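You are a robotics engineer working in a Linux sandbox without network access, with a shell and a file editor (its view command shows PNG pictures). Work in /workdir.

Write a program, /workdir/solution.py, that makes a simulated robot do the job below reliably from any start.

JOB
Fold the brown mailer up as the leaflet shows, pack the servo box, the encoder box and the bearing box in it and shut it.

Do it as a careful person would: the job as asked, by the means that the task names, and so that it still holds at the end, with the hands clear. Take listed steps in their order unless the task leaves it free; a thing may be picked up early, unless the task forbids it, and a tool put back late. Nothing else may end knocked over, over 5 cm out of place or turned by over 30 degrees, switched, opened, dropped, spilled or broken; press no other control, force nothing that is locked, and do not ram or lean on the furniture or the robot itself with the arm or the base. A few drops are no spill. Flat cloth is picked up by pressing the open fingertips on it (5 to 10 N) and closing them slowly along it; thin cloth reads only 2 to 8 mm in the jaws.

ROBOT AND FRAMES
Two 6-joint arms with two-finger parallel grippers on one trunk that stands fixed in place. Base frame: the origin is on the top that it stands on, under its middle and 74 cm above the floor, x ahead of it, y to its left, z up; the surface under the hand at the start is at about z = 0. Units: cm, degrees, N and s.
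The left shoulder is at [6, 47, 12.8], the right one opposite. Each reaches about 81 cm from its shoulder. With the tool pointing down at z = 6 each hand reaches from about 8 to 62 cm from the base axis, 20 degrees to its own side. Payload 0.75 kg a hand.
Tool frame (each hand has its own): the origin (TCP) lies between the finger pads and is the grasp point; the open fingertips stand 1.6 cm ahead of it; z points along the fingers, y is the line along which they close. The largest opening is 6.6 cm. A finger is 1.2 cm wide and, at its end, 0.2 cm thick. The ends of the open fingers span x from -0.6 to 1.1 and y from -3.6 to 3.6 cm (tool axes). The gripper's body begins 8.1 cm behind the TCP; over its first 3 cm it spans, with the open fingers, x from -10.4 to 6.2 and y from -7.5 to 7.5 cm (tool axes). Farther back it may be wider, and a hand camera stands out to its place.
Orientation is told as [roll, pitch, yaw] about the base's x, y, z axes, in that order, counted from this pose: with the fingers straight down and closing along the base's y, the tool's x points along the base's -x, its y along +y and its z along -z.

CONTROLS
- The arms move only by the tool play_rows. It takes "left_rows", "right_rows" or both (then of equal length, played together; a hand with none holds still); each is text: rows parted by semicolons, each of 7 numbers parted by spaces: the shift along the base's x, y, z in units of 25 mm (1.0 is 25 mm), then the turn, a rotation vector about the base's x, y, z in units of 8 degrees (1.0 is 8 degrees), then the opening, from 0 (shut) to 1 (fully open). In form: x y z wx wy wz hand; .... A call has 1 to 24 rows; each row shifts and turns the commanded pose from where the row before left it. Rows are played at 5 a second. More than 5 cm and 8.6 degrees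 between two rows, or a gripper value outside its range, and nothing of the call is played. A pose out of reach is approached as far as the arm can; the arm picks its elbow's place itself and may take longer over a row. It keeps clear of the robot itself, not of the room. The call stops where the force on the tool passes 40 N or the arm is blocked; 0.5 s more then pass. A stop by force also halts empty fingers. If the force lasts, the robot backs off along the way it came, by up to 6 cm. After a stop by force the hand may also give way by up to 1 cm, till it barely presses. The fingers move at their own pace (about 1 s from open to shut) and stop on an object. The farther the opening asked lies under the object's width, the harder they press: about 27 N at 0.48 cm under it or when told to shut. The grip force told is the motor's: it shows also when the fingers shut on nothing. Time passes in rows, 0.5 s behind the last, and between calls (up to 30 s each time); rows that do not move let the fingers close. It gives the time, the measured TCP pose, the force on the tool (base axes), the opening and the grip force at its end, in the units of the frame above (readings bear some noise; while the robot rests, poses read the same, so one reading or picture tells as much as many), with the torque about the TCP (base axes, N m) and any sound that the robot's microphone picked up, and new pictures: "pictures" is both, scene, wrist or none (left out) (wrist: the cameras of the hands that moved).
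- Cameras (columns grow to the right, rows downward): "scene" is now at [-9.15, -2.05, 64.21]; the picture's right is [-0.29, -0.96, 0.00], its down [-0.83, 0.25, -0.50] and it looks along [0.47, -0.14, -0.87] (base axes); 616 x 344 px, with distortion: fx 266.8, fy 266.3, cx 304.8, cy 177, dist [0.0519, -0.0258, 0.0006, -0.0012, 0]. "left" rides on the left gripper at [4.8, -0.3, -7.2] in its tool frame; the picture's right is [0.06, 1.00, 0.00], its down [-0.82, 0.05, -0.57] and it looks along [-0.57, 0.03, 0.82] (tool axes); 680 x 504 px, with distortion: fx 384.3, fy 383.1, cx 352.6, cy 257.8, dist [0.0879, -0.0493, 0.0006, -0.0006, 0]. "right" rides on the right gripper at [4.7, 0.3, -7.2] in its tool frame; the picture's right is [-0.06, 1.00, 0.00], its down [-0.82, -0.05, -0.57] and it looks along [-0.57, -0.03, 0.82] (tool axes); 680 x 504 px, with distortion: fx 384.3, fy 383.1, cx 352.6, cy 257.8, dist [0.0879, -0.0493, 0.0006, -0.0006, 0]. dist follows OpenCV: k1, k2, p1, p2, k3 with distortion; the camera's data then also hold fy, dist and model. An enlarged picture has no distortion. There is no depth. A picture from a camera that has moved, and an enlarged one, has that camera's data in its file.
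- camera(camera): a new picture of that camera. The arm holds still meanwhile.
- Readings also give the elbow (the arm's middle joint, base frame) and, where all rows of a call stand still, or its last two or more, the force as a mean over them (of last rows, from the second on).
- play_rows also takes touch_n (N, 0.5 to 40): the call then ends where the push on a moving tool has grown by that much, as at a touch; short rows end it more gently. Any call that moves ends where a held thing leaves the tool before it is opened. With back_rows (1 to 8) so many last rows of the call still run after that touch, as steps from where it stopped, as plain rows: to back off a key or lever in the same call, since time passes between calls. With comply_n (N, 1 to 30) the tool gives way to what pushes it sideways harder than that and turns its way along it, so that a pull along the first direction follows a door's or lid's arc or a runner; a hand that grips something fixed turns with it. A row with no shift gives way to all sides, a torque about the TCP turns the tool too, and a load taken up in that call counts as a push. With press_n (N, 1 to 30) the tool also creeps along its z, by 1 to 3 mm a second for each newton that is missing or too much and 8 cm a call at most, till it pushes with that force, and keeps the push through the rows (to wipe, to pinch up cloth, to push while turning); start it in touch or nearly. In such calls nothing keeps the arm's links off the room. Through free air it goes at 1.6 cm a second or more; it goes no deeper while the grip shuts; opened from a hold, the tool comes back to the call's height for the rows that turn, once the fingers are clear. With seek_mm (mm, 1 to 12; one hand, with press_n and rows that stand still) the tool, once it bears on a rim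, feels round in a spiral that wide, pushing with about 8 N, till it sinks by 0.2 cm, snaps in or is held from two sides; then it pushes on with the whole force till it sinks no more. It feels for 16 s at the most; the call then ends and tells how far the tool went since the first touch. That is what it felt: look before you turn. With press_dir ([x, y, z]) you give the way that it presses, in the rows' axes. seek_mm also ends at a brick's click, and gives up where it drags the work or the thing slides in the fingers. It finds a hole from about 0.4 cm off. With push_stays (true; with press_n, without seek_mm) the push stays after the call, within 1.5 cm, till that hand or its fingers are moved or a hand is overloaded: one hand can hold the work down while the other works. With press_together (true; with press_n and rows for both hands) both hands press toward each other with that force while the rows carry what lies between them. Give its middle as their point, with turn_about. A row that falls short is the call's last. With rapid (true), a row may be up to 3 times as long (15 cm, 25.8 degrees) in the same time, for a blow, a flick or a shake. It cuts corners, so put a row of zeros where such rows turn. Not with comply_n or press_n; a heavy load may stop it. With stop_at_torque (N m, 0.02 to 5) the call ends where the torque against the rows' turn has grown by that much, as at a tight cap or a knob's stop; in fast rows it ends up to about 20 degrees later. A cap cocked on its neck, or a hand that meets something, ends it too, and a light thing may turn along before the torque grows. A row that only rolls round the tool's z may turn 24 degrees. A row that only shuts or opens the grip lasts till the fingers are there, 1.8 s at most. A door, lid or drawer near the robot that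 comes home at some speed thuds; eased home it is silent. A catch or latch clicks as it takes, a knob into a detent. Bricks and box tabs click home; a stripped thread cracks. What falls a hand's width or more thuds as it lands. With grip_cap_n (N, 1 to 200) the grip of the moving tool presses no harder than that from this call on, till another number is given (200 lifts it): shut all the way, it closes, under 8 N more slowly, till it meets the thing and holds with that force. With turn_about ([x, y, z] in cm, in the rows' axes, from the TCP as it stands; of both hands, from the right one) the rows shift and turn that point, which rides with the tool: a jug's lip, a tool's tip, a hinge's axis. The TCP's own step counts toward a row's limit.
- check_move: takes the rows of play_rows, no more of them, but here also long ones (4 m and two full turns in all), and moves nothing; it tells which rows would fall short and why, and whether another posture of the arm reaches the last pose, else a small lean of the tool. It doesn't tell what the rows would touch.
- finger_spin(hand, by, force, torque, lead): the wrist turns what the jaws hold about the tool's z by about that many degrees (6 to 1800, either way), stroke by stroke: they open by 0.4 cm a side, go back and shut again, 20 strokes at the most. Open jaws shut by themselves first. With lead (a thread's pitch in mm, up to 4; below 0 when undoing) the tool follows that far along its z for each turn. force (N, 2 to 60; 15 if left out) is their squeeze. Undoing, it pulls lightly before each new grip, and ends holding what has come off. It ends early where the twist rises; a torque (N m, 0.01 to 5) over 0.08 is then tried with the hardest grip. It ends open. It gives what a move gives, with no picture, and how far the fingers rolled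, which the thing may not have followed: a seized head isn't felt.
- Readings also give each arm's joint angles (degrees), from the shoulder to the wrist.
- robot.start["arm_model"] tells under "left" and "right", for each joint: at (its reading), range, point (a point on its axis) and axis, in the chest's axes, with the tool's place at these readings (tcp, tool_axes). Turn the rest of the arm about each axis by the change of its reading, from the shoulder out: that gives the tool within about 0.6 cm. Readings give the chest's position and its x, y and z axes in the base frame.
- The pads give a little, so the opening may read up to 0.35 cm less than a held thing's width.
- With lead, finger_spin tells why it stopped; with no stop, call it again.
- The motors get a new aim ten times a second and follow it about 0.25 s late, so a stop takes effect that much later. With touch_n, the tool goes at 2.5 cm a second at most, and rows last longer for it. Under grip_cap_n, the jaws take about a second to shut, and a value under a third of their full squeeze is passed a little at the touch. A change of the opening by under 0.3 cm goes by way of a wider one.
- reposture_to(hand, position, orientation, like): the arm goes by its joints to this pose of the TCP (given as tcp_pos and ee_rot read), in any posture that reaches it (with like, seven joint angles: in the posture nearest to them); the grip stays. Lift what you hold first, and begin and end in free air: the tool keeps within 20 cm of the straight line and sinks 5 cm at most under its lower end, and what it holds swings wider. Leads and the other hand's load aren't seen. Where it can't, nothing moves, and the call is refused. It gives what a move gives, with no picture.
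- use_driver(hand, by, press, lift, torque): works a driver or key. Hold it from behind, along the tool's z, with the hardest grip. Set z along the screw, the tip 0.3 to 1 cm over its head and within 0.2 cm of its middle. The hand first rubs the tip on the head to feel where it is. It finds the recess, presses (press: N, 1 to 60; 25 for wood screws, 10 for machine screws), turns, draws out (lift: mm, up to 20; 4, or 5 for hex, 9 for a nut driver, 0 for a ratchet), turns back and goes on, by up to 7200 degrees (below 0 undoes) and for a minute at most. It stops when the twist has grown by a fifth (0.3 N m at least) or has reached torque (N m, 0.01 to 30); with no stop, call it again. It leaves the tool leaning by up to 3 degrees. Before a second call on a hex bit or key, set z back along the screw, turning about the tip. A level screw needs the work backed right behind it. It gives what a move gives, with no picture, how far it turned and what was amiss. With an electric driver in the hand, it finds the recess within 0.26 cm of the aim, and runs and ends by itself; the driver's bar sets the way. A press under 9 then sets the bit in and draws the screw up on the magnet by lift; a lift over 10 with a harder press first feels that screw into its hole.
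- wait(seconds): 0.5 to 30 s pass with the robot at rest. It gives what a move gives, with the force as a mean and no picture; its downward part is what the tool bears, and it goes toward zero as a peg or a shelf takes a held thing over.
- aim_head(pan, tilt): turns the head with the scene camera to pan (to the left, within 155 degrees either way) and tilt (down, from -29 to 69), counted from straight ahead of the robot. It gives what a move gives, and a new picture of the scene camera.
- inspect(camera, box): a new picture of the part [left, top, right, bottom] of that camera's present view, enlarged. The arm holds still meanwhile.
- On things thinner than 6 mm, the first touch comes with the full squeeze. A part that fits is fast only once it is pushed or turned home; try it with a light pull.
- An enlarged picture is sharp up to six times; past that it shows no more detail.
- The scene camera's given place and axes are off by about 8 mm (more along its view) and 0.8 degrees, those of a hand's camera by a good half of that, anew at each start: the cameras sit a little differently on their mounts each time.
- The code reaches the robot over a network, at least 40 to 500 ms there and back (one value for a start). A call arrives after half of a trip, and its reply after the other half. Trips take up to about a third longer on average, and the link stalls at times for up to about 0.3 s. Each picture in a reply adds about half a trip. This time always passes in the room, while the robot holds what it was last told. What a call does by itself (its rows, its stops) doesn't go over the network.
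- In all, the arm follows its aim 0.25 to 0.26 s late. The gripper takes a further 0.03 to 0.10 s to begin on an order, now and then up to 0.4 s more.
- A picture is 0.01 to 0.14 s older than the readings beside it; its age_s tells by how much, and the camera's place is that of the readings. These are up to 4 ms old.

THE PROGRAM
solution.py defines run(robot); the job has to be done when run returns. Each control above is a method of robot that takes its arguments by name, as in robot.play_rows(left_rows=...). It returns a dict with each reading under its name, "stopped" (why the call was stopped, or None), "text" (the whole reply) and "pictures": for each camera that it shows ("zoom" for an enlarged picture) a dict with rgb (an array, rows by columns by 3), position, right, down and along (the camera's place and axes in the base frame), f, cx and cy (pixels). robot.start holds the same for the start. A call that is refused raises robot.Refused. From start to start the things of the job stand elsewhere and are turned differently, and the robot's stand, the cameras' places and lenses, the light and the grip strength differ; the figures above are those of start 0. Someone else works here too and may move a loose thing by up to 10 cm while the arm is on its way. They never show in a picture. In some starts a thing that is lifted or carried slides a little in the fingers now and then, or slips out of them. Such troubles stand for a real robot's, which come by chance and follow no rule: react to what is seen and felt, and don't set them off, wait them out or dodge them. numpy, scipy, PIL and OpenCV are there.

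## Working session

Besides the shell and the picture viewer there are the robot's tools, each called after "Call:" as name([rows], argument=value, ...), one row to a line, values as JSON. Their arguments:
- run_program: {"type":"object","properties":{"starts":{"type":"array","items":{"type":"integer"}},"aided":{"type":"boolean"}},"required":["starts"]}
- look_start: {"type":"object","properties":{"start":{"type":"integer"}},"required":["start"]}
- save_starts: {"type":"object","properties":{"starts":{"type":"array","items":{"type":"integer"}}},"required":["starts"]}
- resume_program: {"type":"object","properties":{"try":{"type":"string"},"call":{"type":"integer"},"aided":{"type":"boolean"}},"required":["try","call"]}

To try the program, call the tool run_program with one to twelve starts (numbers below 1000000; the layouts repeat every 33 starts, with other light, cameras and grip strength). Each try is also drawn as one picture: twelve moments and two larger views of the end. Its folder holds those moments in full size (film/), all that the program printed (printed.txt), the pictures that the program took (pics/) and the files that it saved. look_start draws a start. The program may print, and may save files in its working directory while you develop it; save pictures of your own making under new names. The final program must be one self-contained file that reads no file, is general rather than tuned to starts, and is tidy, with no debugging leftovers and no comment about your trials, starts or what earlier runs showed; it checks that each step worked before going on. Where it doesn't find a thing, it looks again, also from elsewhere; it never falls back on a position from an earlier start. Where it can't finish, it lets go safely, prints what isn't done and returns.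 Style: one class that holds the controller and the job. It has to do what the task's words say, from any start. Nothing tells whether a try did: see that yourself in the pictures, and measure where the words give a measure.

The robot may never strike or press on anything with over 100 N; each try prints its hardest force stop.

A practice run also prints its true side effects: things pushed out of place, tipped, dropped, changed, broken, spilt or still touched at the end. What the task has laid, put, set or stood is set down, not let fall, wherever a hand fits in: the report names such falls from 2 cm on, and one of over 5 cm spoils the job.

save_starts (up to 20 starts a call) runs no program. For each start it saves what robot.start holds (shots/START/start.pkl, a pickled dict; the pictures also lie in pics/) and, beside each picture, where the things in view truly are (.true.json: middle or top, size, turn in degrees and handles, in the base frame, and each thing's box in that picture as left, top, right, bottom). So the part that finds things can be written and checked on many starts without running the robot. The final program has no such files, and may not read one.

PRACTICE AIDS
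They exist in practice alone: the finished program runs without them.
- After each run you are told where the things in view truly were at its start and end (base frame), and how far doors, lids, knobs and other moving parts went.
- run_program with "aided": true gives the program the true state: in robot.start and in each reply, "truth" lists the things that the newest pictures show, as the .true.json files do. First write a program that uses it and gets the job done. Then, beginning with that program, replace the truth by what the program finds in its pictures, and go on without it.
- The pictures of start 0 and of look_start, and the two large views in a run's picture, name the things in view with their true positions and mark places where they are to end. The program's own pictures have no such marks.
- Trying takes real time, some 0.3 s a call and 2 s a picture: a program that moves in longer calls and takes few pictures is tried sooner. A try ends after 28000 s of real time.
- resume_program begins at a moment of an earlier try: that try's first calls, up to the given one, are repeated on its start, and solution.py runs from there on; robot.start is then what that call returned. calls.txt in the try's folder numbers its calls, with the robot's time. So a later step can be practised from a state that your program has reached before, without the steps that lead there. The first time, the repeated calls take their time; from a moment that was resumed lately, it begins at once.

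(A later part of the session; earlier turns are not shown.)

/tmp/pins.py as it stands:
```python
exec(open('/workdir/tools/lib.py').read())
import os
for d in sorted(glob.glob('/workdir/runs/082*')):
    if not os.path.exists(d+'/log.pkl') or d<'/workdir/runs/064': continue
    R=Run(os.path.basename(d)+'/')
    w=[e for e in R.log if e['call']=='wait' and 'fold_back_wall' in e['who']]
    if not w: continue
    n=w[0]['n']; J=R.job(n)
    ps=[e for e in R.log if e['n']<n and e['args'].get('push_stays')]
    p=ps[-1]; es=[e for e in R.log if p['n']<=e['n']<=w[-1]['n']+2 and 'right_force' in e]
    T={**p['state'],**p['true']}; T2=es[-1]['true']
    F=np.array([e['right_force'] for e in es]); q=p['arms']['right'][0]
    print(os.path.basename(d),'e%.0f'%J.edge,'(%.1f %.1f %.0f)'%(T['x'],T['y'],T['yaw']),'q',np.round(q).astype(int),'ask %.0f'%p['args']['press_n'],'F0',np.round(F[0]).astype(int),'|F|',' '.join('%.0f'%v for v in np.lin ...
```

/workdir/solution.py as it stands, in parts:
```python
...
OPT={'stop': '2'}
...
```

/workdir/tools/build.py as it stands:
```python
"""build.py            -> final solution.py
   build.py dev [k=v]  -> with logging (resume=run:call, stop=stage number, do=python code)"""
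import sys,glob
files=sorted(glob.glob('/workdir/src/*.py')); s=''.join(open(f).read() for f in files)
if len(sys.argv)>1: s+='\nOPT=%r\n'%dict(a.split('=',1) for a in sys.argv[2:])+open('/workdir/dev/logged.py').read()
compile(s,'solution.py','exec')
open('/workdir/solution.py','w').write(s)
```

Call:
run_program(starts=[31,76,53,44,73,106], aided=true)

```text
start 31: the program ran to its end; ended at 672 s after 255 calls; force stops 0; side effects: none; picture: runs/082_start31/film.png
truly, at the start (base frame, cm): brown mailer middle [17.0, -13.3, 0.2], turned 107.0 degrees; servo box middle [25.8, -46.8, 0.9], turned -65.0 degrees; brown mailer inside top [16.6, -13.5, 0.3], turned 107.0 degrees; encoder box middle [18.7, 22.9, 0.8], turned 108.0 degrees; bearing box middle [24.5, 10.0, 0.8], turned 83.0 degrees; brown mailer left wall top middle [22.4, -31.0, 0.2], turned to 0.0 degrees (shut 90.0, open 0.0); brown mailer left front ear middle [30.7, -23.3, 0.2], turned to -0.0 degrees (shut 90.0, open 0.0); brown mailer left inner wall middle [23.5, -34.8, 0.2], turned to 0.0 degrees (shut 90.0, open 0.0); brown mailer left outer wall middle [21.2, -27.2, 0.2], turned to 0.0 degrees (shut 90.0, open 0.0); brown mailer left back ear middle [11.2, -29.2, 0.2], turned to 0.0 degrees (shut 90.0, open 0.0); brown mailer front wall middle [26.8, -10.3, 0.2], turned to 0.0 degrees (shut 90.0, open 0.0); brown mailer back wall middle [7.1, -16.4, 0.2], turned to -0.0 degrees (shut 90.0, open 0.0); brown mailer left lid wing middle [1.0, -31.2, 0.2], turned to 0.0 degrees (shut 90.0, open 0.0); brown mailer right front ear middle [22.8, 2.6, 0.2], turned to -0.0 degrees (shut 90.0, open 0.0); brown mailer lid middle [-2.6, -19.3, 0.2], turned to -0.0 degrees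 (shut 90.0, open 0.0); brown mailer right outer wall middle [12.8, 0.5, 0.2], turned to -0.0 degrees (shut 90.0, open 0.0)
truly, at the end (base frame, cm): brown mailer middle [23.2, -14.2, 0.2], turned 74.0 degrees; servo box middle [26.5, -53.1, 0.9], turned -1.0 degrees; encoder box middle [29.3, 40.6, 0.8], turned 179.0 degrees; bearing box middle [29.0, 49.6, 0.8], turned -1.0 degrees; brown mailer left front ear middle [27.5, -28.8, 3.8], turned to -39.2 degrees (shut 90.0, open 0.0); brown mailer left lid wing middle [13.7, -24.4, 14.0], turned to 0.1 degrees (shut 90.0, open 0.0); brown mailer left inner wall middle [17.0, -35.7, 0.2], turned to 0.1 degrees (shut 90.0, open 0.0); brown mailer left wall top middle [18.1, -31.9, 0.2], turned to 0.7 degrees (shut 90.0, open 0.0); brown mailer left outer wall middle [19.2, -28.1, 0.2], turned to -0.0 degrees (shut 90.0, open 0.0); brown mailer left back ear middle [11.7, -24.3, 3.7], turned to -33.7 degrees (shut 90.0, open 0.0); brown mailer tuck flap middle [17.5, -12.5, 23.7], turned to 0.0 degrees (shut 90.0, open 0.0); brown mailer front wall middle [29.3, -15.9, 3.8], turned to 95.4 degrees (shut 90.0, open 0.0); brown mailer lid middle [17.2, -12.4, 13.9], turned to 1.0 degrees (shut 90.0, open 0.0); brown mailer back wall middle [16.9, -12.3, 3.8], turned to 90.9 degrees (shut 90.0, open 0.0); brown mailer right inner wall middle [29.5, 7.4, 0.3], turned to 0.5 degrees (shut 90.0, open 0.0); brown mailer right front ear middle [34.7, -4.1, 3.8], turned to -39.2 degrees (shut 90.0, open 0.0)
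truly, parts that move: brown mailer left wall top turns from 90 (shut) to 0 (open) degrees: 0 at the start, 0 to 1.6 on the way, 0.7 at the end; brown mailer left front ear turns from 90 (shut) to 0 (open) degrees: -0 at the start, -69.7 to 2.1 on the way, -39.2 at the end; brown mailer left inner wall turns from 90 (shut) to 0 (open) degrees: 0 at the start, 0 to 0.2 on the way, 0.1 at the end; brown mailer left outer wall turns from 90 (shut) to 0 (open) degrees: 0 at the start, -0.1 to 1.9 on the way, -0 at the end; brown mailer left back ear turns from 90 (shut) to 0 (open) degrees: 0 at the start, -62.5 to 0 on the way, -33.7 at the end; brown mailer front wall turns from 90 (shut) to 0 (open) degrees: 0 at the start, -2.7 to 159.9 on the way, 95.4 at the end; brown mailer back wall turns from 90 (shut) to 0 (open) degrees: -0 at the start, -1.3 to 157.3 on the way, 90.9 at the end; brown mailer left lid wing turns from 90 (shut) to 0 (open) degrees: 0 at the start, 0 to 0.1 on the way, 0.1 at the end
The mailer is folded, packed and shut.

start 76: the program ran to its end; ended at 663 s after 261 calls; force stops 0; side effects: none; picture: runs/082_start76/film.png
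truly, at the start (base frame, cm): brown mailer middle [16.7, -12.8, 0.2], turned 75.0 degrees; servo box middle [20.8, -47.6, 0.9], turned 126.0 degrees; brown mailer inside top [16.3, -12.7, 0.3], turned 75.0 degrees; encoder box middle [24.7, 35.5, 0.8], turned 27.0 degrees; bearing box middle [17.0, 21.7, 0.8], turned -72.0 degrees; brown mailer right front ear middle [30.1, -2.5, 0.2], turned to -0.0 degrees (shut 90.0, open 0.0); brown mailer right inner wall middle [22.7, 8.8, 0.2], turned to 0.0 degrees (shut 90.0, open 0.0); brown mailer right wall top middle [21.6, 5.0, 0.2], turned to 0.0 degrees (shut 90.0, open 0.0); brown mailer right outer wall middle [20.5, 1.2, 0.2], turned to -0.0 degrees (shut 90.0, open 0.0); brown mailer front wall middle [26.6, -15.5, 0.2], turned to 0.0 degrees (shut 90.0, open 0.0); brown mailer right back ear middle [10.5, 2.9, 0.2], turned to 0.0 degrees (shut 90.0, open 0.0); brown mailer left front ear middle [22.9, -28.5, 0.2], turned to -0.0 degrees (shut 90.0, open 0.0); brown mailer left outer wall middle [12.8, -26.8, 0.2], turned to 0.0 degrees (shut 90.0, open 0.0); brown mailer left wall top middle [11.7, -30.6, 0.2], turned to 0.0 degrees (shut 90.0, open 0.0); brown mailer left inner wall middle [10.7, -34.4, 0.2], turned to 0.0 degrees (shut 90.0, open 0.0); brown mailer back wall middle [6.7, -10.0, 0.2], turned to -0.0 degrees (shut 90.0, open 0.0)
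truly, at the end (base frame, cm): brown mailer middle [24.4, -14.5, 0.2], turned 76.0 degrees; servo box middle [27.2, -52.4, 0.9], turned 180.0 degrees; encoder box middle [29.1, 49.8, 0.8], turned -1.0 degrees; bearing box middle [28.9, 40.7, 0.8], turned -1.0 degrees; brown mailer left front ear middle [29.2, -29.0, 3.8], turned to -36.4 degrees (shut 90.0, open 0.0); brown mailer left lid wing middle [14.7, -24.9, 14.0], turned to 0.1 degrees (shut 90.0, open 0.0); brown mailer left inner wall middle [19.0, -36.2, 0.2], turned to -0.0 degrees (shut 90.0, open 0.0); brown mailer left wall top middle [19.9, -32.4, 0.2], turned to 0.4 degrees (shut 90.0, open 0.0); brown mailer left outer wall middle [20.9, -28.6, 0.2], turned to 0.0 degrees (shut 90.0, open 0.0); brown mailer left back ear middle [13.0, -24.9, 3.6], turned to -36.5 degrees (shut 90.0, open 0.0); brown mailer tuck flap middle [17.6, -12.8, 23.7], turned to 0.0 degrees (shut 90.0, open 0.0); brown mailer lid middle [17.7, -12.8, 13.9], turned to 0.7 degrees (shut 90.0, open 0.0); brown mailer front wall middle [30.6, -16.0, 3.8], turned to 94.7 degrees (shut 90.0, open 0.0); brown mailer back wall middle [17.9, -12.9, 3.8], turned to 88.5 degrees (shut 90.0, open 0.0); brown mailer right inner wall middle [29.9, 7.2, 0.3], turned to 0.7 degrees (shut 90.0, open 0.0); brown mailer right lid wing middle [20.7, -0.7, 14.0], turned to -0.3 degrees (shut 90.0, open 0.0)
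truly, parts that move: brown mailer right front ear turns from 90 (shut) to 0 (open) degrees: -0 at the start, -65.8 to -0 on the way, -36.4 at the end; brown mailer right inner wall turns from 90 (shut) to 0 (open) degrees: 0 at the start, 0 to 0.8 on the way, 0.7 at the end; brown mailer right wall top turns from 90 (shut) to 0 (open) degrees: 0 at the start, 0 to 1.4 on the way, 1.2 at the end; brown mailer right outer wall turns from 90 (shut) to 0 (open) degrees: -0 at the start, -1.1 to 3.3 on the way, -0 at the end; brown mailer front wall turns from 90 (shut) to 0 (open) degrees: 0 at the start, -2.2 to 158.6 on the way, 94.7 at the end; brown mailer right back ear turns from 90 (shut) to 0 (open) degrees: 0 at the start, -64.6 to 26.1 on the way, -28.7 at the end; brown mailer left front ear turns from 90 (shut) to 0 (open) degrees: -0 at the start, -65.8 to 1.2 on the way, -36.4 at the end; brown mailer left outer wall turns from 90 (shut) to 0 (open) degrees: 0 at the start, -0.1 to 2.7 on the way, 0 at the end
The mailer is folded, packed and shut.

start 53: the program ran to its end; ended at 537 s after 254 calls; force stops 0; side effects: none; picture: runs/082_start53/film.png
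truly, at the start (base frame, cm): brown mailer middle [13.4, -4.2, 0.2], turned 90.0 degrees; servo box middle [21.2, -37.5, 0.9], turned -13.0 degrees; brown mailer inside top [13.0, -4.2, 0.3], turned 90.0 degrees; encoder box middle [18.4, 28.8, 0.8], turned 170.0 degrees; bearing box middle [8.6, 30.3, 0.8], turned 128.0 degrees; brown mailer left front ear middle [23.5, -17.8, 0.2], turned to -0.0 degrees (shut 90.0, open 0.0); brown mailer front wall middle [23.6, -4.3, 0.2], turned to 0.0 degrees (shut 90.0, open 0.0); brown mailer right front ear middle [23.6, 9.2, 0.2], turned to -0.0 degrees (shut 90.0, open 0.0); brown mailer left outer wall middle [13.3, -18.7, 0.2], turned to 0.0 degrees (shut 90.0, open 0.0); brown mailer left wall top middle [13.3, -22.7, 0.2], turned to 0.0 degrees (shut 90.0, open 0.0); brown mailer left inner wall middle [13.3, -26.7, 0.2], turned to 0.0 degrees (shut 90.0, open 0.0); brown mailer right inner wall middle [13.5, 18.2, 0.2], turned to 0.0 degrees (shut 90.0, open 0.0); brown mailer right wall top middle [13.4, 14.2, 0.2], turned to 0.0 degrees (shut 90.0, open 0.0); brown mailer right outer wall middle [13.4, 10.3, 0.2], turned to -0.0 degrees (shut 90.0, open 0.0); brown mailer left back ear middle [3.1, -17.7, 0.2], turned to 0.0 degrees (shut 90.0, open 0.0); brown mailer back wall middle [3.0, -4.2, 0.2], turned to -0.0 degrees (shut 90.0, open 0.0)
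truly, at the end (base frame, cm): brown mailer middle [23.0, -13.4, 0.2], turned 75.0 degrees; servo box middle [25.3, -55.6, 0.9], turned -180.0 degrees; encoder box middle [24.1, 50.4, 0.8], turned -179.0 degrees; bearing box middle [24.5, 41.5, 0.8], turned -179.0 degrees; brown mailer left front ear middle [27.3, -28.1, 3.8], turned to -33.0 degrees (shut 90.0, open 0.0); brown mailer left inner wall middle [17.0, -35.0, 0.2], turned to -0.0 degrees (shut 90.0, open 0.0); brown mailer left lid wing middle [12.2, -23.4, 14.0], turned to 0.1 degrees (shut 90.0, open 0.0); brown mailer left wall top middle [18.1, -31.2, 0.2], turned to 0.6 degrees (shut 90.0, open 0.0); brown mailer left outer wall middle [19.2, -27.4, 0.2], turned to 0.0 degrees (shut 90.0, open 0.0); brown mailer left back ear middle [11.3, -23.7, 3.5], turned to -33.1 degrees (shut 90.0, open 0.0); brown mailer front wall middle [29.2, -15.1, 3.8], turned to 93.7 degrees (shut 90.0, open 0.0); brown mailer tuck flap middle [14.7, -11.1, 23.6], turned to -0.0 degrees (shut 90.0, open 0.0); brown mailer lid middle [15.5, -11.3, 13.9], turned to 0.0 degrees (shut 90.0, open 0.0); brown mailer back wall middle [16.3, -11.6, 3.8], turned to 85.1 degrees (shut 90.0, open 0.0); brown mailer right inner wall middle [29.0, 8.2, 0.3], turned to 0.9 degrees (shut 90.0, open 0.0); brown mailer right front ear middle [34.3, -3.0, 3.8], turned to -33.0 degrees (shut 90.0, open 0.0)
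truly, parts that move: brown mailer left front ear turns from 90 (shut) to 0 (open) degrees: -0 at the start, -60.2 to 1.2 on the way, -33 at the end; brown mailer front wall turns from 90 (shut) to 0 (open) degrees: 0 at the start, -1.3 to 156.9 on the way, 93.7 at the end; brown mailer right front ear turns from 90 (shut) to 0 (open) degrees: -0 at the start, -60.2 to -0 on the way, -33 at the end; brown mailer left outer wall turns from 90 (shut) to 0 (open) degrees: 0 at the start, -0.9 to 2.2 on the way, 0 at the end; brown mailer left wall top turns from 90 (shut) to 0 (open) degrees: 0 at the start, 0 to 2 on the way, 0.6 at the end; brown mailer left inner wall turns from 90 (shut) to 0 (open) degrees: 0 at the start, 0 to 0 on the way, -0 at the end; brown mailer right inner wall turns from 90 (shut) to 0 (open) degrees: 0 at the start, 0 to 1 on the way, 0.9 at the end; brown mailer right wall top turns from 90 (shut) to 0 (open) degrees: 0 at the start, 0 to 1.6 on the way, 1.1 at the end
The mailer is folded, packed and shut.

start 44: the program ran to its end; ended at 595 s after 270 calls; force stops 1, the hardest at 40 N; side effects: none; picture: runs/082_start44/film.png
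truly, at the start (base frame, cm): brown mailer middle [17.3, 0.4, 0.2], turned 59.0 degrees; servo box middle [21.1, -35.5, 0.9], turned 94.0 degrees; brown mailer inside top [17.0, 0.6, 0.3], turned 59.0 degrees; encoder box middle [19.8, 27.8, 0.8], turned -87.0 degrees; bearing box middle [11.0, 34.3, 0.8], turned -148.0 degrees; brown mailer front wall middle [26.1, -4.9, 0.2], turned to 0.0 degrees (shut 90.0, open 0.0); brown mailer right front ear middle [33.0, 6.8, 0.2], turned to -0.0 degrees (shut 90.0, open 0.0); brown mailer left front ear middle [19.1, -16.4, 0.2], turned to -0.0 degrees (shut 90.0, open 0.0); brown mailer right outer wall middle [24.7, 12.9, 0.2], turned to -0.0 degrees (shut 90.0, open 0.0); brown mailer right inner wall middle [28.8, 19.7, 0.2], turned to 0.0 degrees (shut 90.0, open 0.0); brown mailer right wall top middle [26.8, 16.3, 0.2], turned to 0.0 degrees (shut 90.0, open 0.0); brown mailer left outer wall middle [9.9, -12.0, 0.2], turned to 0.0 degrees (shut 90.0, open 0.0); brown mailer back wall middle [8.4, 5.7, 0.2], turned to -0.0 degrees (shut 90.0, open 0.0); brown mailer left wall top middle [7.8, -15.5, 0.2], turned to 0.0 degrees (shut 90.0, open 0.0); brown mailer right back ear middle [15.5, 17.2, 0.2], turned to 0.0 degrees (shut 90.0, open 0.0); brown mailer left back ear middle [1.7, -6.0, 0.2], turned to 0.0 degrees (shut 90.0, open 0.0)
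truly, at the end (base frame, cm): brown mailer middle [24.8, -13.9, 0.2], turned 79.0 degrees; servo box middle [28.5, -51.9, 0.9], turned -179.0 degrees; encoder box middle [27.3, 50.5, 0.8], turned 0.0 degrees; bearing box middle [27.3, 41.5, 0.8], turned -180.0 degrees; brown mailer left front ear middle [30.5, -28.0, 3.8], turned to -38.9 degrees (shut 90.0, open 0.0); brown mailer left lid wing middle [14.8, -24.6, 14.0], turned to 0.1 degrees (shut 90.0, open 0.0); brown mailer left inner wall middle [20.6, -35.9, 0.2], turned to -0.0 degrees (shut 90.0, open 0.0); brown mailer left wall top middle [21.3, -32.0, 0.2], turned to 0.7 degrees (shut 90.0, open 0.0); brown mailer left outer wall middle [22.1, -28.1, 0.2], turned to 0.0 degrees (shut 90.0, open 0.0); brown mailer left back ear middle [13.9, -25.0, 3.5], turned to -34.3 degrees (shut 90.0, open 0.0); brown mailer tuck flap middle [16.3, -12.2, 23.6], turned to 0.0 degrees (shut 90.0, open 0.0); brown mailer lid middle [17.1, -12.4, 13.9], turned to 0.0 degrees (shut 90.0, open 0.0); brown mailer front wall middle [31.0, -15.1, 3.8], turned to 95.2 degrees (shut 90.0, open 0.0); brown mailer back wall middle [18.0, -12.6, 3.8], turned to 85.2 degrees (shut 90.0, open 0.0); brown mailer right inner wall middle [29.0, 8.1, 0.3], turned to 0.7 degrees (shut 90.0, open 0.0); brown mailer right lid wing middle [19.5, -0.2, 14.0], turned to 0.0 degrees (shut 90.0, open 0.0)
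truly, parts that move: brown mailer front wall turns from 90 (shut) to 0 (open) degrees: 0 at the start, -1.9 to 159.8 on the way, 95.2 at the end; brown mailer right front ear turns from 90 (shut) to 0 (open) degrees: -0 at the start, -69.1 to -0 on the way, -38.9 at the end; brown mailer left front ear turns from 90 (shut) to 0 (open) degrees: -0 at the start, -69.1 to 1 on the way, -38.9 at the end; brown mailer right outer wall turns from 90 (shut) to 0 (open) degrees: -0 at the start, -1.4 to 1.3 on the way, 0 at the end; brown mailer right inner wall turns from 90 (shut) to 0 (open) degrees: 0 at the start, 0 to 0.8 on the way, 0.7 at the end; brown mailer right wall top turns from 90 (shut) to 0 (open) degrees: 0 at the start, 0 to 1.6 on the way, 1.1 at the end; brown mailer left outer wall turns from 90 (shut) to 0 (open) degrees: 0 at the start, -0.7 to 3.2 on the way, 0 at the end; brown mailer back wall turns from 90 (shut) to 0 (open) degrees: -0 at the start, -1.5 to 158.1 on the way, 85.2 at the end
Trying to clear the boxes away: stopped in row 15 (left hand): the force on the tool passed its limit at 40 N (the readings are from after the stop); the commanded pose is now the measured one.
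The mailer is folded, packed and shut.

start 73: the program ran to its end; ended at 566 s after 232 calls; force stops 0; side effects: none; picture: runs/082_start73/film.png
truly, at the start (base frame, cm): brown mailer middle [14.7, 15.3, 0.2], turned 107.0 degrees; servo box middle [24.1, -34.7, 0.9], turned 23.0 degrees; brown mailer inside top [14.3, 15.2, 0.3], turned 107.0 degrees; encoder box middle [26.7, 40.9, 0.8], turned -166.0 degrees; bearing box middle [31.2, 25.5, 0.8], turned 90.0 degrees; brown mailer right front ear middle [20.5, 31.2, 0.2], turned to -0.0 degrees (shut 90.0, open 0.0); brown mailer front wall middle [24.5, 18.2, 0.2], turned to 0.0 degrees (shut 90.0, open 0.0); brown mailer right outer wall middle [10.5, 29.2, 0.2], turned to -0.0 degrees (shut 90.0, open 0.0); brown mailer right wall top middle [9.3, 33.0, 0.2], turned to 0.0 degrees (shut 90.0, open 0.0); brown mailer right inner wall middle [8.2, 36.8, 0.2], turned to 0.0 degrees (shut 90.0, open 0.0); brown mailer left front ear middle [28.3, 5.3, 0.2], turned to -0.0 degrees (shut 90.0, open 0.0)
truly, at the end (base frame, cm): brown mailer middle [24.0, -13.8, 0.2], turned 76.0 degrees; servo box middle [28.3, -51.6, 0.9], turned 1.0 degrees; encoder box middle [26.7, 40.9, 0.8], turned -166.0 degrees; bearing box middle [27.4, 50.1, 0.8], turned 1.0 degrees; brown mailer left front ear middle [28.8, -28.3, 3.8], turned to -38.9 degrees (shut 90.0, open 0.0); brown mailer left lid wing middle [13.5, -24.0, 14.0], turned to 0.1 degrees (shut 90.0, open 0.0); brown mailer left inner wall middle [18.5, -35.5, 0.2], turned to -0.0 degrees (shut 90.0, open 0.0); brown mailer left wall top middle [19.5, -31.7, 0.2], turned to 0.5 degrees (shut 90.0, open 0.0); brown mailer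 left outer wall middle [20.5, -27.8, 0.2], turned to 0.0 degrees (shut 90.0, open 0.0); brown mailer left back ear middle [12.4, -24.2, 3.5], turned to -36.3 degrees (shut 90.0, open 0.0); brown mailer front wall middle [30.1, -15.3, 3.8], turned to 95.5 degrees (shut 90.0, open 0.0); brown mailer tuck flap middle [15.8, -11.7, 23.7], turned to -0.0 degrees (shut 90.0, open 0.0); brown mailer lid middle [16.5, -11.9, 13.9], turned to 0.0 degrees (shut 90.0, open 0.0); brown mailer back wall middle [17.3, -12.1, 3.8], turned to 85.4 degrees (shut 90.0, open 0.0); brown mailer right inner wall middle [29.6, 7.9, 0.3], turned to 0.5 degrees (shut 90.0, open 0.0); brown mailer right front ear middle [35.1, -3.4, 3.8], turned to -38.9 degrees (shut 90.0, open 0.0)
truly, parts that move: brown mailer right front ear turns from 90 (shut) to 0 (open) degrees: -0 at the start, -69.7 to 0.2 on the way, -38.9 at the end; brown mailer front wall turns from 90 (shut) to 0 (open) degrees: 0 at the start, -1.9 to 159.9 on the way, 95.5 at the end; brown mailer right outer wall turns from 90 (shut) to 0 (open) degrees: -0 at the start, -1.3 to 0.9 on the way, -0 at the end; brown mailer right wall top turns from 90 (shut) to 0 (open) degrees: 0 at the start, 0 to 1.6 on the way, 1.2 at the end; brown mailer right inner wall turns from 90 (shut) to 0 (open) degrees: 0 at the start, 0 to 0.5 on the way, 0.5 at the end; brown mailer left front ear turns from 90 (shut) to 0 (open) degrees: -0 at the start, -69.7 to 1.1 on the way, -38.9 at the end; brown mailer right back ear turns from 90 (shut) to 0 (open) degrees: 0 at the start, -65.1 to 26.1 on the way, -29.2 at the end; brown mailer back wall turns from 90 (shut) to 0 (open) degrees: -0 at the start, -1.7 to 158.5 on the way, 85.4 at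 the end
The mailer is folded, packed and shut.

start 106: the program ran to its end; ended at 555 s after 238 calls; force stops 0; side effects: none; picture: runs/082_start106/film.png
truly, at the start (base frame, cm): brown mailer middle [14.7, 15.3, 0.2], turned 107.0 degrees; servo box middle [24.1, -34.7, 0.9], turned 23.0 degrees; brown mailer inside top [14.3, 15.2, 0.3], turned 107.0 degrees; encoder box middle [26.7, 40.9, 0.8], turned -166.0 degrees; bearing box middle [31.2, 25.5, 0.8], turned 90.0 degrees; brown mailer left front ear middle [28.3, 5.3, 0.2], turned to -0.0 degrees (shut 90.0, open 0.0); brown mailer left wall top middle [20.0, -2.4, 0.2], turned to 0.0 degrees (shut 90.0, open 0.0); brown mailer left outer wall middle [18.8, 1.4, 0.2], turned to 0.0 degrees (shut 90.0, open 0.0); brown mailer left inner wall middle [21.1, -6.2, 0.2], turned to 0.0 degrees (shut 90.0, open 0.0); brown mailer front wall middle [24.5, 18.2, 0.2], turned to 0.0 degrees (shut 90.0, open 0.0); brown mailer left back ear middle [8.8, -0.6, 0.2], turned to 0.0 degrees (shut 90.0, open 0.0); brown mailer right front ear middle [20.5, 31.2, 0.2], turned to -0.0 degrees (shut 90.0, open 0.0); brown mailer back wall middle [4.8, 12.3, 0.2], turned to -0.0 degrees (shut 90.0, open 0.0); brown mailer right inner wall middle [8.2, 36.8, 0.2], turned to 0.0 degrees (shut 90.0, open 0.0); brown mailer right wall top middle [9.3, 33.0, 0.2], turned to 0.0 degrees (shut 90.0, open 0.0); brown mailer right outer wall middle [10.5, 29.2, 0.2], turned to -0.0 degrees (shut 90.0, open 0.0)
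truly, at the end (base frame, cm): brown mailer middle [24.4, -13.9, 0.2], turned 77.0 degrees; servo box middle [28.2, -51.5, 0.9], turned 0.0 degrees; encoder box middle [26.7, 40.9, 0.8], turned -166.0 degrees; bearing box middle [27.2, 50.1, 0.8], turned -180.0 degrees; brown mailer left front ear middle [29.3, -28.4, 3.8], turned to -37.4 degrees (shut 90.0, open 0.0); brown mailer left lid wing middle [14.1, -24.3, 14.0], turned to 0.1 degrees (shut 90.0, open 0.0); brown mailer left inner wall middle [19.1, -35.7, 0.2], turned to -0.0 degrees (shut 90.0, open 0.0); brown mailer left wall top middle [20.1, -31.9, 0.2], turned to 0.7 degrees (shut 90.0, open 0.0); brown mailer left outer wall middle [21.0, -28.0, 0.2], turned to 0.0 degrees (shut 90.0, open 0.0); brown mailer left back ear middle [12.9, -24.5, 3.5], turned to -35.1 degrees (shut 90.0, open 0.0); brown mailer tuck flap middle [16.4, -12.0, 23.7], turned to -0.0 degrees (shut 90.0, open 0.0); brown mailer front wall middle [30.5, -15.4, 3.8], turned to 95.1 degrees (shut 90.0, open 0.0); brown mailer lid middle [17.0, -12.2, 13.9], turned to 0.6 degrees (shut 90.0, open 0.0); brown mailer back wall middle [17.6, -12.3, 3.8], turned to 85.7 degrees (shut 90.0, open 0.0); brown mailer right inner wall middle [29.6, 7.8, 0.3], turned to 0.4 degrees (shut 90.0, open 0.0); brown mailer right lid wing middle [19.9, -0.1, 14.0], turned to 0.0 degrees (shut 90.0, open 0.0)
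truly, parts that move: brown mailer left front ear turns from 90 (shut) to 0 (open) degrees: -0 at the start, -67.9 to 1 on the way, -37.4 at the end; brown mailer left wall top turns from 90 (shut) to 0 (open) degrees: 0 at the start, 0 to 1.6 on the way, 0.7 at the end; brown mailer left outer wall turns from 90 (shut) to 0 (open) degrees: 0 at the start, -0.1 to 2.9 on the way, 0 at the end; brown mailer left inner wall turns from 90 (shut) to 0 (open) degrees: 0 at the start, -0.1 to 0 on the way, -0 at the end; brown mailer front wall turns from 90 (shut) to 0 (open) degrees: 0 at the start, -1.5 to 159.3 on the way, 95.1 at the end; brown mailer left back ear turns from 90 (shut) to 0 (open) degrees: 0 at the start, -63.6 to 0.1 on the way, -35.1 at the end; brown mailer right front ear turns from 90 (shut) to 0 (open) degrees: -0 at the start, -67.9 to 0.2 on the way, -37.4 at the end; brown mailer back wall turns from 90 (shut) to 0 (open) degrees: -0 at the start, -1.4 to 157.6 on the way, 85.7 at the end
The mailer is folded, packed and shut.
```

```bash
cd /workdir; sed -i "s#0\[67\]\*#082*#" /tmp/pins.py; python3 /tmp/pins.py; for s in 31 53; do echo; cut -c1-170 runs/082_start$s/trace.txt | tail -22; done; echo; grep -n -B6 -A8 STOP runs/082_start44/trace.txt | cut -c1-190
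```

```text
082_start106 e34 (25.1 -13.9 -8) q [  2   9 141  52  62 -92] ask 19 F0 [11  2 24] |F| 26 28 28 27 28 28 max 29 still 19 slid 0.4 -0.1 -2 
082_start31 e33 (23.9 -14.2 -10) q [  3   8 143  49  65 -90] ask 19 F0 [ 8  2 26] |F| 27 26 27 26 28 30 max 30 still 18.5 slid 0.5 -0.2 -2 
082_start44 e34 (25.4 -14.1 -7) q [  4  10 139  46  62 -92] ask 19 F0 [13  3 21] |F| 25 27 27 25 24 27 max 28 still 19.4 slid 0.2 0.0 -1 
082_start53 e29 (24.2 -13.4 -9) q [  3   8 143  52  61 -96] ask 18 F0 [ 9  4 25] |F| 27 29 26 27 27 28 max 29 still 18.5 slid 0.3 -0.1 -1 
082_start73 e34 (25.1 -13.8 -8) q [  2   9 140  51  63 -92] ask 19 F0 [14 -1 22] |F| 26 27 26 28 28 28 max 29 still 19.2 slid 0.5 0.0 -1 
082_start76 e34 (25.0 -14.3 -10) q [  2   9 142  48  64 -90] ask 19 F0 [10  2 22] |F| 24 27 27 27 26 26 max 28 still 18.8 slid 0.3 -0.1 -1 

#108 slide the blank t=278 real=421
#116    has_moved x=17.4(+0.4) y=-12.8(+0.5) yaw=19(+2)  
#119    act x=26.9(+0.5) y=-18.6(+0.7) yaw=4(+2)  
#121    act x=28.5(+0.6) y=-19.4(+0.7) yaw=-2(+2)  
#123    act x=28.8(+0.6) y=-19.6(+0.7) yaw=-4  
#130    attempt x=28.9(+0.6) y=-19.8(+0.8) yaw=-4  
#148    has_moved x=29.0(+0.6) y=-20.3(+0.7) yaw=-4(+2)  
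#158    measure_b x=29.1(+0.6) y=-20.6(+0.8) yaw=-2(+2) back=55 LbackE=3(-4) RbackE=1  
#158 fold the back wall up t=414 real=676
#158 slide the blank t=414 real=676
#168    has_moved x=29.0(+0.4) y=-20.7(+0.7) yaw=-3  
#170    act x=25.6(+0.5) y=-15.4(+0.7) yaw=-8  
#172    act x=24.6(+0.4) y=-14.1(+0.7) yaw=-10  
#179    attempt x=24.3(+0.4) y=-13.6(+0.6) yaw=-9  
#186    has_moved x=24.3(+0.4) y=-13.6(+0.6) yaw=-9  
#193    has_moved x=24.3(+0.3) y=-13.7(+0.6) yaw=-9(+2) back=140(+2)  
#212    measure_b x=24.8(+0.4) y=-13.7(+0.7) yaw=-11 back=92 LbackE=-29 RbackE=-33  
#212 fold the front wall up t=551 real=919
#225    has_moved x=24.9(+0.4) y=-14.2(+0.6) yaw=-11(+2)  
#230    has_moved x=24.1(+0.4) y=-14.3(+0.6) yaw=-13(+2) front=140(+3)  
#250    measure_f x=23.6(+0.4) y=-14.3(+0.7) yaw=-15 front=98(+2) LfrontE=-41(-2) RfrontE=-39  
#255 END x=23 y=-14 yaw=-16 tilt=0 RfrontE=-39 Rtop=1 Rinner=0 Router=-0 RbackE=-34 front=95 back=91 Rwing=0 LfrontE=-39 lid=1 Louter=-0 Linner=0 Ltop=1 LbackE=-29 Lwing=

#106 slide the blank t=205 real=327
#114    has_moved x=13.6 y=-4.6(-0.4) yaw=-1  
#118    act x=23.8 y=-18.7(-0.4) yaw=-7  
#120    act x=25.5 y=-21.9(-0.5) yaw=-12  
#122    act x=25.6 y=-22.3(-0.5) yaw=-13  
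#129    attempt x=25.5 y=-22.9(-0.4) yaw=-14  
#147    has_moved x=25.7 y=-23.7(-0.4) yaw=-12  
#157    measure_b x=25.9 y=-23.9(-0.5) yaw=-11 back=57 LbackE=4(-4) RbackE=1  
#157 fold the back wall up t=322 real=555
#157 slide the blank t=322 real=555
#167    has_moved x=25.8 y=-23.9(-0.5) yaw=-11 sup 0.83 
#170    act x=24.7 y=-16.0(-0.5) yaw=-10  
#172    act x=24.5 y=-14.3(-0.5) yaw=-10  
#179    attempt x=24.4 y=-13.9(-0.5) yaw=-10  
#186    has_moved x=24.4 y=-13.9(-0.5) yaw=-10  
#193    has_moved x=24.4 y=-13.9(-0.4) yaw=-10 back=139  
#211    measure_b x=24.7 y=-14.0(-0.5) yaw=-11 back=80(-4) LbackE=-28 RbackE=-34  
#211 fold the front wall up t=436 real=763
#224    has_moved x=24.6 y=-14.5(-0.5) yaw=-11  
#229    has_moved x=23.8 y=-14.6(-0.5) yaw=-14 front=140(+4)  
#249    measure_f x=23.2 y=-14.7(-0.6) yaw=-16 front=95 LfrontE=-33 RfrontE=-33  
#254 END x=23 y=-13 yaw=-15 tilt=0 RfrontE=-33 front=94 LfrontE=-33 Router=0 Rtop=1 Rinner=-0 Linner=1 Ltop=1 Louter=-0 RbackE=-33 back=85 LbackE=-28 Lwing=0 lid=0 Rwing=

3-#57 == 1 clear_table
4-#58 clear the boxes away t=166 real=253
5-#75    measure x=17.5 y=0.2 yaw=-32  
6-#75 clear the boxes away t=193 real=297
7-#92    measure x=17.5 y=0.2 yaw=-32  
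8-#92 clear the boxes away t=218 real=341
9:#101 STOP ['draw_out', 'pick'] in row 15 (left hand): the force on the tool passed its limit at 40 N (the re
10-#101 TROUBLE stopped in row 15 (left hand): the force on the tool passed its limit at 40 N (the readings are from ['move_one', 'pick', 'draw_out', 'move', 'play']
11-#107    measure x=17.5 y=0.2 yaw=-32  
12-#107 clear the boxes away t=242 real=376
13-#124    measure x=17.5 y=0.2 yaw=-32  
14-#124 == 2 raise_walls
15-#124 lift the back wall t=265 real=413
16-#124 slide the blank t=265 real=413
17-#132    has_moved x=17.5 y=0.4(-0.3) yaw=-32  
```

```bash
cd /workdir; python3 tools/build.py; awk 'length>120' solution.py; grep -c "Logged\|OPT" solution.py; cp -r src old/src10; cp solution.py old/solution_src10.py
```

```text
0
```

Call:
run_program(starts=[130,131,132,133,134,135,136,137,138,139])

```text
start 130: the program ran to its end; ended at 1641 s after 675 calls; force stops 0; side effects: none; picture: runs/083_start130/film.png
truly, at the start (base frame, cm): brown mailer middle [17.0, -13.3, 0.2], turned 107.0 degrees; servo box middle [25.8, -46.8, 0.9], turned -65.0 degrees; brown mailer inside top [16.6, -13.5, 0.3], turned 107.0 degrees; encoder box middle [18.7, 22.9, 0.8], turned 108.0 degrees; bearing box middle [24.5, 10.0, 0.8], turned 83.0 degrees; brown mailer right front ear middle [22.8, 2.6, 0.2], turned to -0.0 degrees (shut 90.0, open 0.0); brown mailer front wall middle [26.8, -10.3, 0.2], turned to 0.0 degrees (shut 90.0, open 0.0); brown mailer right outer wall middle [12.8, 0.5, 0.2], turned to -0.0 degrees (shut 90.0, open 0.0); brown mailer right wall top middle [11.6, 4.3, 0.2], turned to 0.0 degrees (shut 90.0, open 0.0); brown mailer right inner wall middle [10.5, 8.1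, 0.2], turned to 0.0 degrees (shut 90.0, open 0.0); brown mailer left inner wall middle [23.5, -34.8, 0.2], turned to 0.0 degrees (shut 90.0, open 0.0); brown mailer left front ear middle [30.7, -23.3, 0.2], turned to -0.0 degrees (shut 90.0, open 0.0); brown mailer left wall top middle [22.4, -31.0, 0.2], turned to 0.0 degrees (shut 90.0, open 0.0); brown mailer right back ear middle [3.3, -3.4, 0.2], turned to 0.0 degrees (shut 90.0, open 0.0); brown mailer left outer wall middle [21.2, -27.2, 0.2], turned to 0.0 degrees (shut 90.0, open 0.0); brown mailer back wall middle [7.1, -16.4, 0.2], turned to -0.0 degrees (shut 90.0, open 0.0)
truly, at the end (base frame, cm): brown mailer middle [20.8, -2.5, 0.2], turned 82.0 degrees; servo box middle [20.8, -8.3, 1.2], turned -8.0 degrees; brown mailer inside top [20.4, -2.4, 0.3], turned 82.0 degrees; encoder box middle [21.9, -2.0, 1.1], turned 173.0 degrees; bearing box middle [22.7, 4.0, 1.1], turned -5.0 degrees; brown mailer left wall top middle [19.4, -12.9, 7.5], turned to 90.0 degrees (shut 90.0, open 0.0); brown mailer left lid wing middle [20.0, -12.1, 8.7], turned to 92.1 degrees (shut 90.0, open 0.0); brown mailer left outer wall middle [19.3, -13.2, 3.8], turned to 89.6 degrees (shut 90.0, open 0.0); brown mailer left inner wall middle [19.4, -12.5, 3.9], turned to 89.4 degrees (shut 90.0, open 0.0); brown mailer right wall top middle [22.2, 7.9, 7.5], turned to 82.9 degrees (shut 90.0, open 0.0); brown mailer right lid wing middle [22.6, 7.1, 8.7], turned to 89.2 degrees (shut 90.0, open 0.0); brown mailer right outer wall middle [22.3, 8.3, 3.8], turned to 89.7 degrees (shut 90.0, open 0.0); brown mailer right inner wall middle [22.2, 7.6, 3.9], turned to 96.4 degrees (shut 90.0, open 0.0); brown mailer tuck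 flap middle [28.2, -3.5, 13.4], turned to 52.6 degrees (shut 90.0, open 0.0); brown mailer lid middle [19.8, -2.3, 11.0], turned to 56.0 degrees (shut 90.0, open 0.0); brown mailer front wall middle [27.3, -3.4, 3.8], turned to 91.0 degrees (shut 90.0, open 0.0)
truly, parts that move: brown mailer right front ear turns from 90 (shut) to 0 (open) degrees: -0 at the start, -61.4 to 147.9 on the way, 89.6 at the end; brown mailer front wall turns from 90 (shut) to 0 (open) degrees: 0 at the start, -3.3 to 157.2 on the way, 91 at the end; brown mailer right outer wall turns from 90 (shut) to 0 (open) degrees: -0 at the start, -1.8 to 90.3 on the way, 89.7 at the end; brown mailer right wall top turns from 90 (shut) to 0 (open) degrees: 0 at the start, 0 to 99.5 on the way, 82.9 at the end; brown mailer right inner wall turns from 90 (shut) to 0 (open) degrees: 0 at the start, 0 to 110 on the way, 96.4 at the end; brown mailer left inner wall turns from 90 (shut) to 0 (open) degrees: 0 at the start, -0.1 to 110.5 on the way, 89.4 at the end; brown mailer left front ear turns from 90 (shut) to 0 (open) degrees: -0 at the start, -61.4 to 148.1 on the way, 89.6 at the end; brown mailer left wall top turns from 90 (shut) to 0 (open) degrees: 0 at the start, 0 to 98.9 on the way, 90 at the end
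Stopped, could not shut the lid. Not done: shutting the lid.

start 131: the program ran to its end; ended at 1529 s after 638 calls; force stops 0; side effects: none; picture: runs/083_start131/film.png
truly, at the start (base frame, cm): brown mailer middle [20.4, -10.4, 0.2], turned 88.0 degrees; servo box middle [22.3, -46.0, 0.9], turned -19.0 degrees; brown mailer inside top [20.0, -10.4, 0.3], turned 88.0 degrees; encoder box middle [2.2, 29.2, 0.8], turned 95.0 degrees; bearing box middle [6.9, 17.4, 0.8], turned -133.0 degrees; brown mailer right front ear middle [31.1, 2.6, 0.2], turned to -0.0 degrees (shut 90.0, open 0.0); brown mailer right outer wall middle [21.0, 4.1, 0.2], turned to -0.0 degrees (shut 90.0, open 0.0); brown mailer right wall top middle [21.2, 8.0, 0.2], turned to 0.0 degrees (shut 90.0, open 0.0); brown mailer front wall middle [30.7, -10.9, 0.2], turned to 0.0 degrees (shut 90.0, open 0.0); brown mailer right inner wall middle [21.3, 12.0, 0.2], turned to 0.0 degrees (shut 90.0, open 0.0); brown mailer right back ear middle [10.8, 3.5, 0.2], turned to 0.0 degrees (shut 90.0, open 0.0); brown mailer back wall middle [10.1, -10.0, 0.2], turned to -0.0 degrees (shut 90.0, open 0.0); brown mailer left front ear middle [30.0, -24.4, 0.2], turned to -0.0 degrees (shut 90.0, open 0.0); brown mailer left wall top middle [19.6, -28.9, 0.2], turned to 0.0 degrees (shut 90.0, open 0.0); brown mailer left outer wall middle [19.8, -24.9, 0.2], turned to 0.0 degrees (shut 90.0, open 0.0); brown mailer left inner wall middle [19.4, -32.8, 0.2], turned to 0.0 degrees (shut 90.0, open 0.0)
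truly, at the end (base frame, cm): brown mailer middle [24.4, -3.2, 0.2], turned 91.0 degrees; servo box middle [25.0, -8.7, 1.2], turned 1.0 degrees; brown mailer inside top [24.0, -3.2, 0.3], turned 91.0 degrees; encoder box middle [25.1, -2.7, 1.1], turned -180.0 degrees; bearing box middle [25.3, 2.6, 1.1], turned 180.0 degrees; brown mailer left wall top middle [24.6, -13.7, 7.4], turned to 93.7 degrees (shut 90.0, open 0.0); brown mailer left outer wall middle [24.6, -14.0, 3.8], turned to 89.6 degrees (shut 90.0, open 0.0); brown mailer left inner wall middle [24.6, -13.3, 3.8], turned to 85.7 degrees (shut 90.0, open 0.0); brown mailer left lid wing middle [24.5, -12.8, 4.5], turned to 91.4 degrees (shut 90.0, open 0.0); brown mailer right wall top middle [24.3, 7.4, 7.5], turned to 80.3 degrees (shut 90.0, open 0.0); brown mailer right outer wall middle [24.3, 7.7, 3.8], turned to 89.7 degrees (shut 90.0, open 0.0); brown mailer right inner wall middle [24.3, 7.0, 4.0], turned to 99.1 degrees (shut 90.0, open 0.0); brown mailer right lid wing middle [24.2, 6.5, 4.5], turned to 90.8 degrees (shut 90.0, open 0.0); brown mailer lid middle [24.4, -3.2, 7.2], turned to 91.0 degrees (shut 90.0, open 0.0); brown mailer front wall middle [31.2, -3.1, 3.8], turned to 89.0 degrees (shut 90.0, open 0.0); brown mailer tuck flap middle [30.8, -3.1, 3.7], turned to 88.7 degrees (shut 90.0, open 0.0)
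truly, parts that move: brown mailer right front ear turns from 90 (shut) to 0 (open) degrees: -0 at the start, -64.2 to 148.7 on the way, 89.6 at the end; brown mailer right outer wall turns from 90 (shut) to 0 (open) degrees: -0 at the start, -1.1 to 90.3 on the way, 89.7 at the end; brown mailer right wall top turns from 90 (shut) to 0 (open) degrees: 0 at the start, 0 to 99.6 on the way, 80.3 at the end; brown mailer front wall turns from 90 (shut) to 0 (open) degrees: 0 at the start, -1.8 to 158.2 on the way, 89 at the end; brown mailer right inner wall turns from 90 (shut) to 0 (open) degrees: 0 at the start, 0 to 110.1 on the way, 99.1 at the end; brown mailer right back ear turns from 90 (shut) to 0 (open) degrees: 0 at the start, -53.9 to 147.6 on the way, 89.6 at the end; brown mailer back wall turns from 90 (shut) to 0 (open) degrees: -0 at the start, -1.5 to 154.7 on the way, 91 at the end; brown mailer left front ear turns from 90 (shut) to 0 (open) degrees: -0 at the start, -64.2 to 151.1 on the way, 89.6 at the end
The mailer is folded, packed and shut.

start 132: the program ran to its end; ended at 1686 s after 622 calls; force stops 0; side effects: none; picture: runs/083_start132/film.png
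truly, at the start (base frame, cm): brown mailer middle [16.5, -6.5, 0.2], turned 65.0 degrees; servo box middle [24.3, -42.4, 0.9], turned 20.0 degrees; brown mailer inside top [16.1, -6.4, 0.3], turned 65.0 degrees; encoder box middle [29.3, 23.5, 0.8], turned -157.0 degrees; bearing box middle [12.9, 20.9, 0.8], turned 94.0 degrees; brown mailer right front ear middle [31.4, 1.4, 0.2], turned to -0.0 degrees (shut 90.0, open 0.0); brown mailer right wall top middle [24.3, 10.2, 0.2], turned to 0.0 degrees (shut 90.0, open 0.0); brown mailer right inner wall middle [25.9, 13.8, 0.2], turned to 0.0 degrees (shut 90.0, open 0.0); brown mailer right outer wall middle [22.6, 6.6, 0.2], turned to -0.0 degrees (shut 90.0, open 0.0); brown mailer front wall middle [25.8, -10.8, 0.2], turned to 0.0 degrees (shut 90.0, open 0.0); brown mailer left front ear middle [20.0, -23.1, 0.2], turned to -0.0 degrees (shut 90.0, open 0.0); brown mailer right back ear middle [12.9, 10.0, 0.2], turned to 0.0 degrees (shut 90.0, open 0.0); brown mailer left outer wall middle [10.4, -19.7, 0.2], turned to 0.0 degrees (shut 90.0, open 0.0); brown mailer left wall top middle [8.7, -23.3, 0.2], turned to 0.0 degrees (shut 90.0, open 0.0); brown mailer back wall middle [7.1, -2.2, 0.2], turned to -0.0 degrees (shut 90.0, open 0.0); brown mailer left inner wall middle [7.0, -26.9, 0.2], turned to 0.0 degrees (shut 90.0, open 0.0)
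truly, at the end (base frame, cm): brown mailer middle [24.0, -2.6, 0.2], turned 91.0 degrees; servo box middle [24.8, -7.8, 1.2], turned 1.0 degrees; brown mailer inside top [23.6, -2.6, 0.3], turned 91.0 degrees; encoder box middle [24.8, -2.2, 1.1], turned -179.0 degrees; bearing box middle [24.9, 2.9, 1.1], turned 180.0 degrees; brown mailer left wall top middle [24.3, -13.1, 7.5], turned to 83.4 degrees (shut 90.0, open 0.0); brown mailer left outer wall middle [24.3, -13.5, 3.8], turned to 89.7 degrees (shut 90.0, open 0.0); brown mailer left inner wall middle [24.3, -12.7, 3.9], turned to 96.0 degrees (shut 90.0, open 0.0); brown mailer left lid wing middle [24.2, -12.2, 4.5], turned to 91.7 degrees (shut 90.0, open 0.0); brown mailer right wall top middle [23.8, 7.9, 7.5], turned to 80.0 degrees (shut 90.0, open 0.0); brown mailer right outer wall middle [23.8, 8.2, 3.8], turned to 89.7 degrees (shut 90.0, open 0.0); brown mailer right inner wall middle [23.8, 7.5, 4.0], turned to 99.4 degrees (shut 90.0, open 0.0); brown mailer right lid wing middle [23.7, 7.0, 4.5], turned to 91.5 degrees (shut 90.0, open 0.0); brown mailer lid middle [24.0, -2.6, 7.2], turned to 91.0 degrees (shut 90.0, open 0.0); brown mailer front wall middle [30.7, -2.5, 3.8], turned to 89.2 degrees (shut 90.0, open 0.0); brown mailer tuck flap middle [30.4, -2.5, 3.7], turned to 88.7 degrees (shut 90.0, open 0.0)
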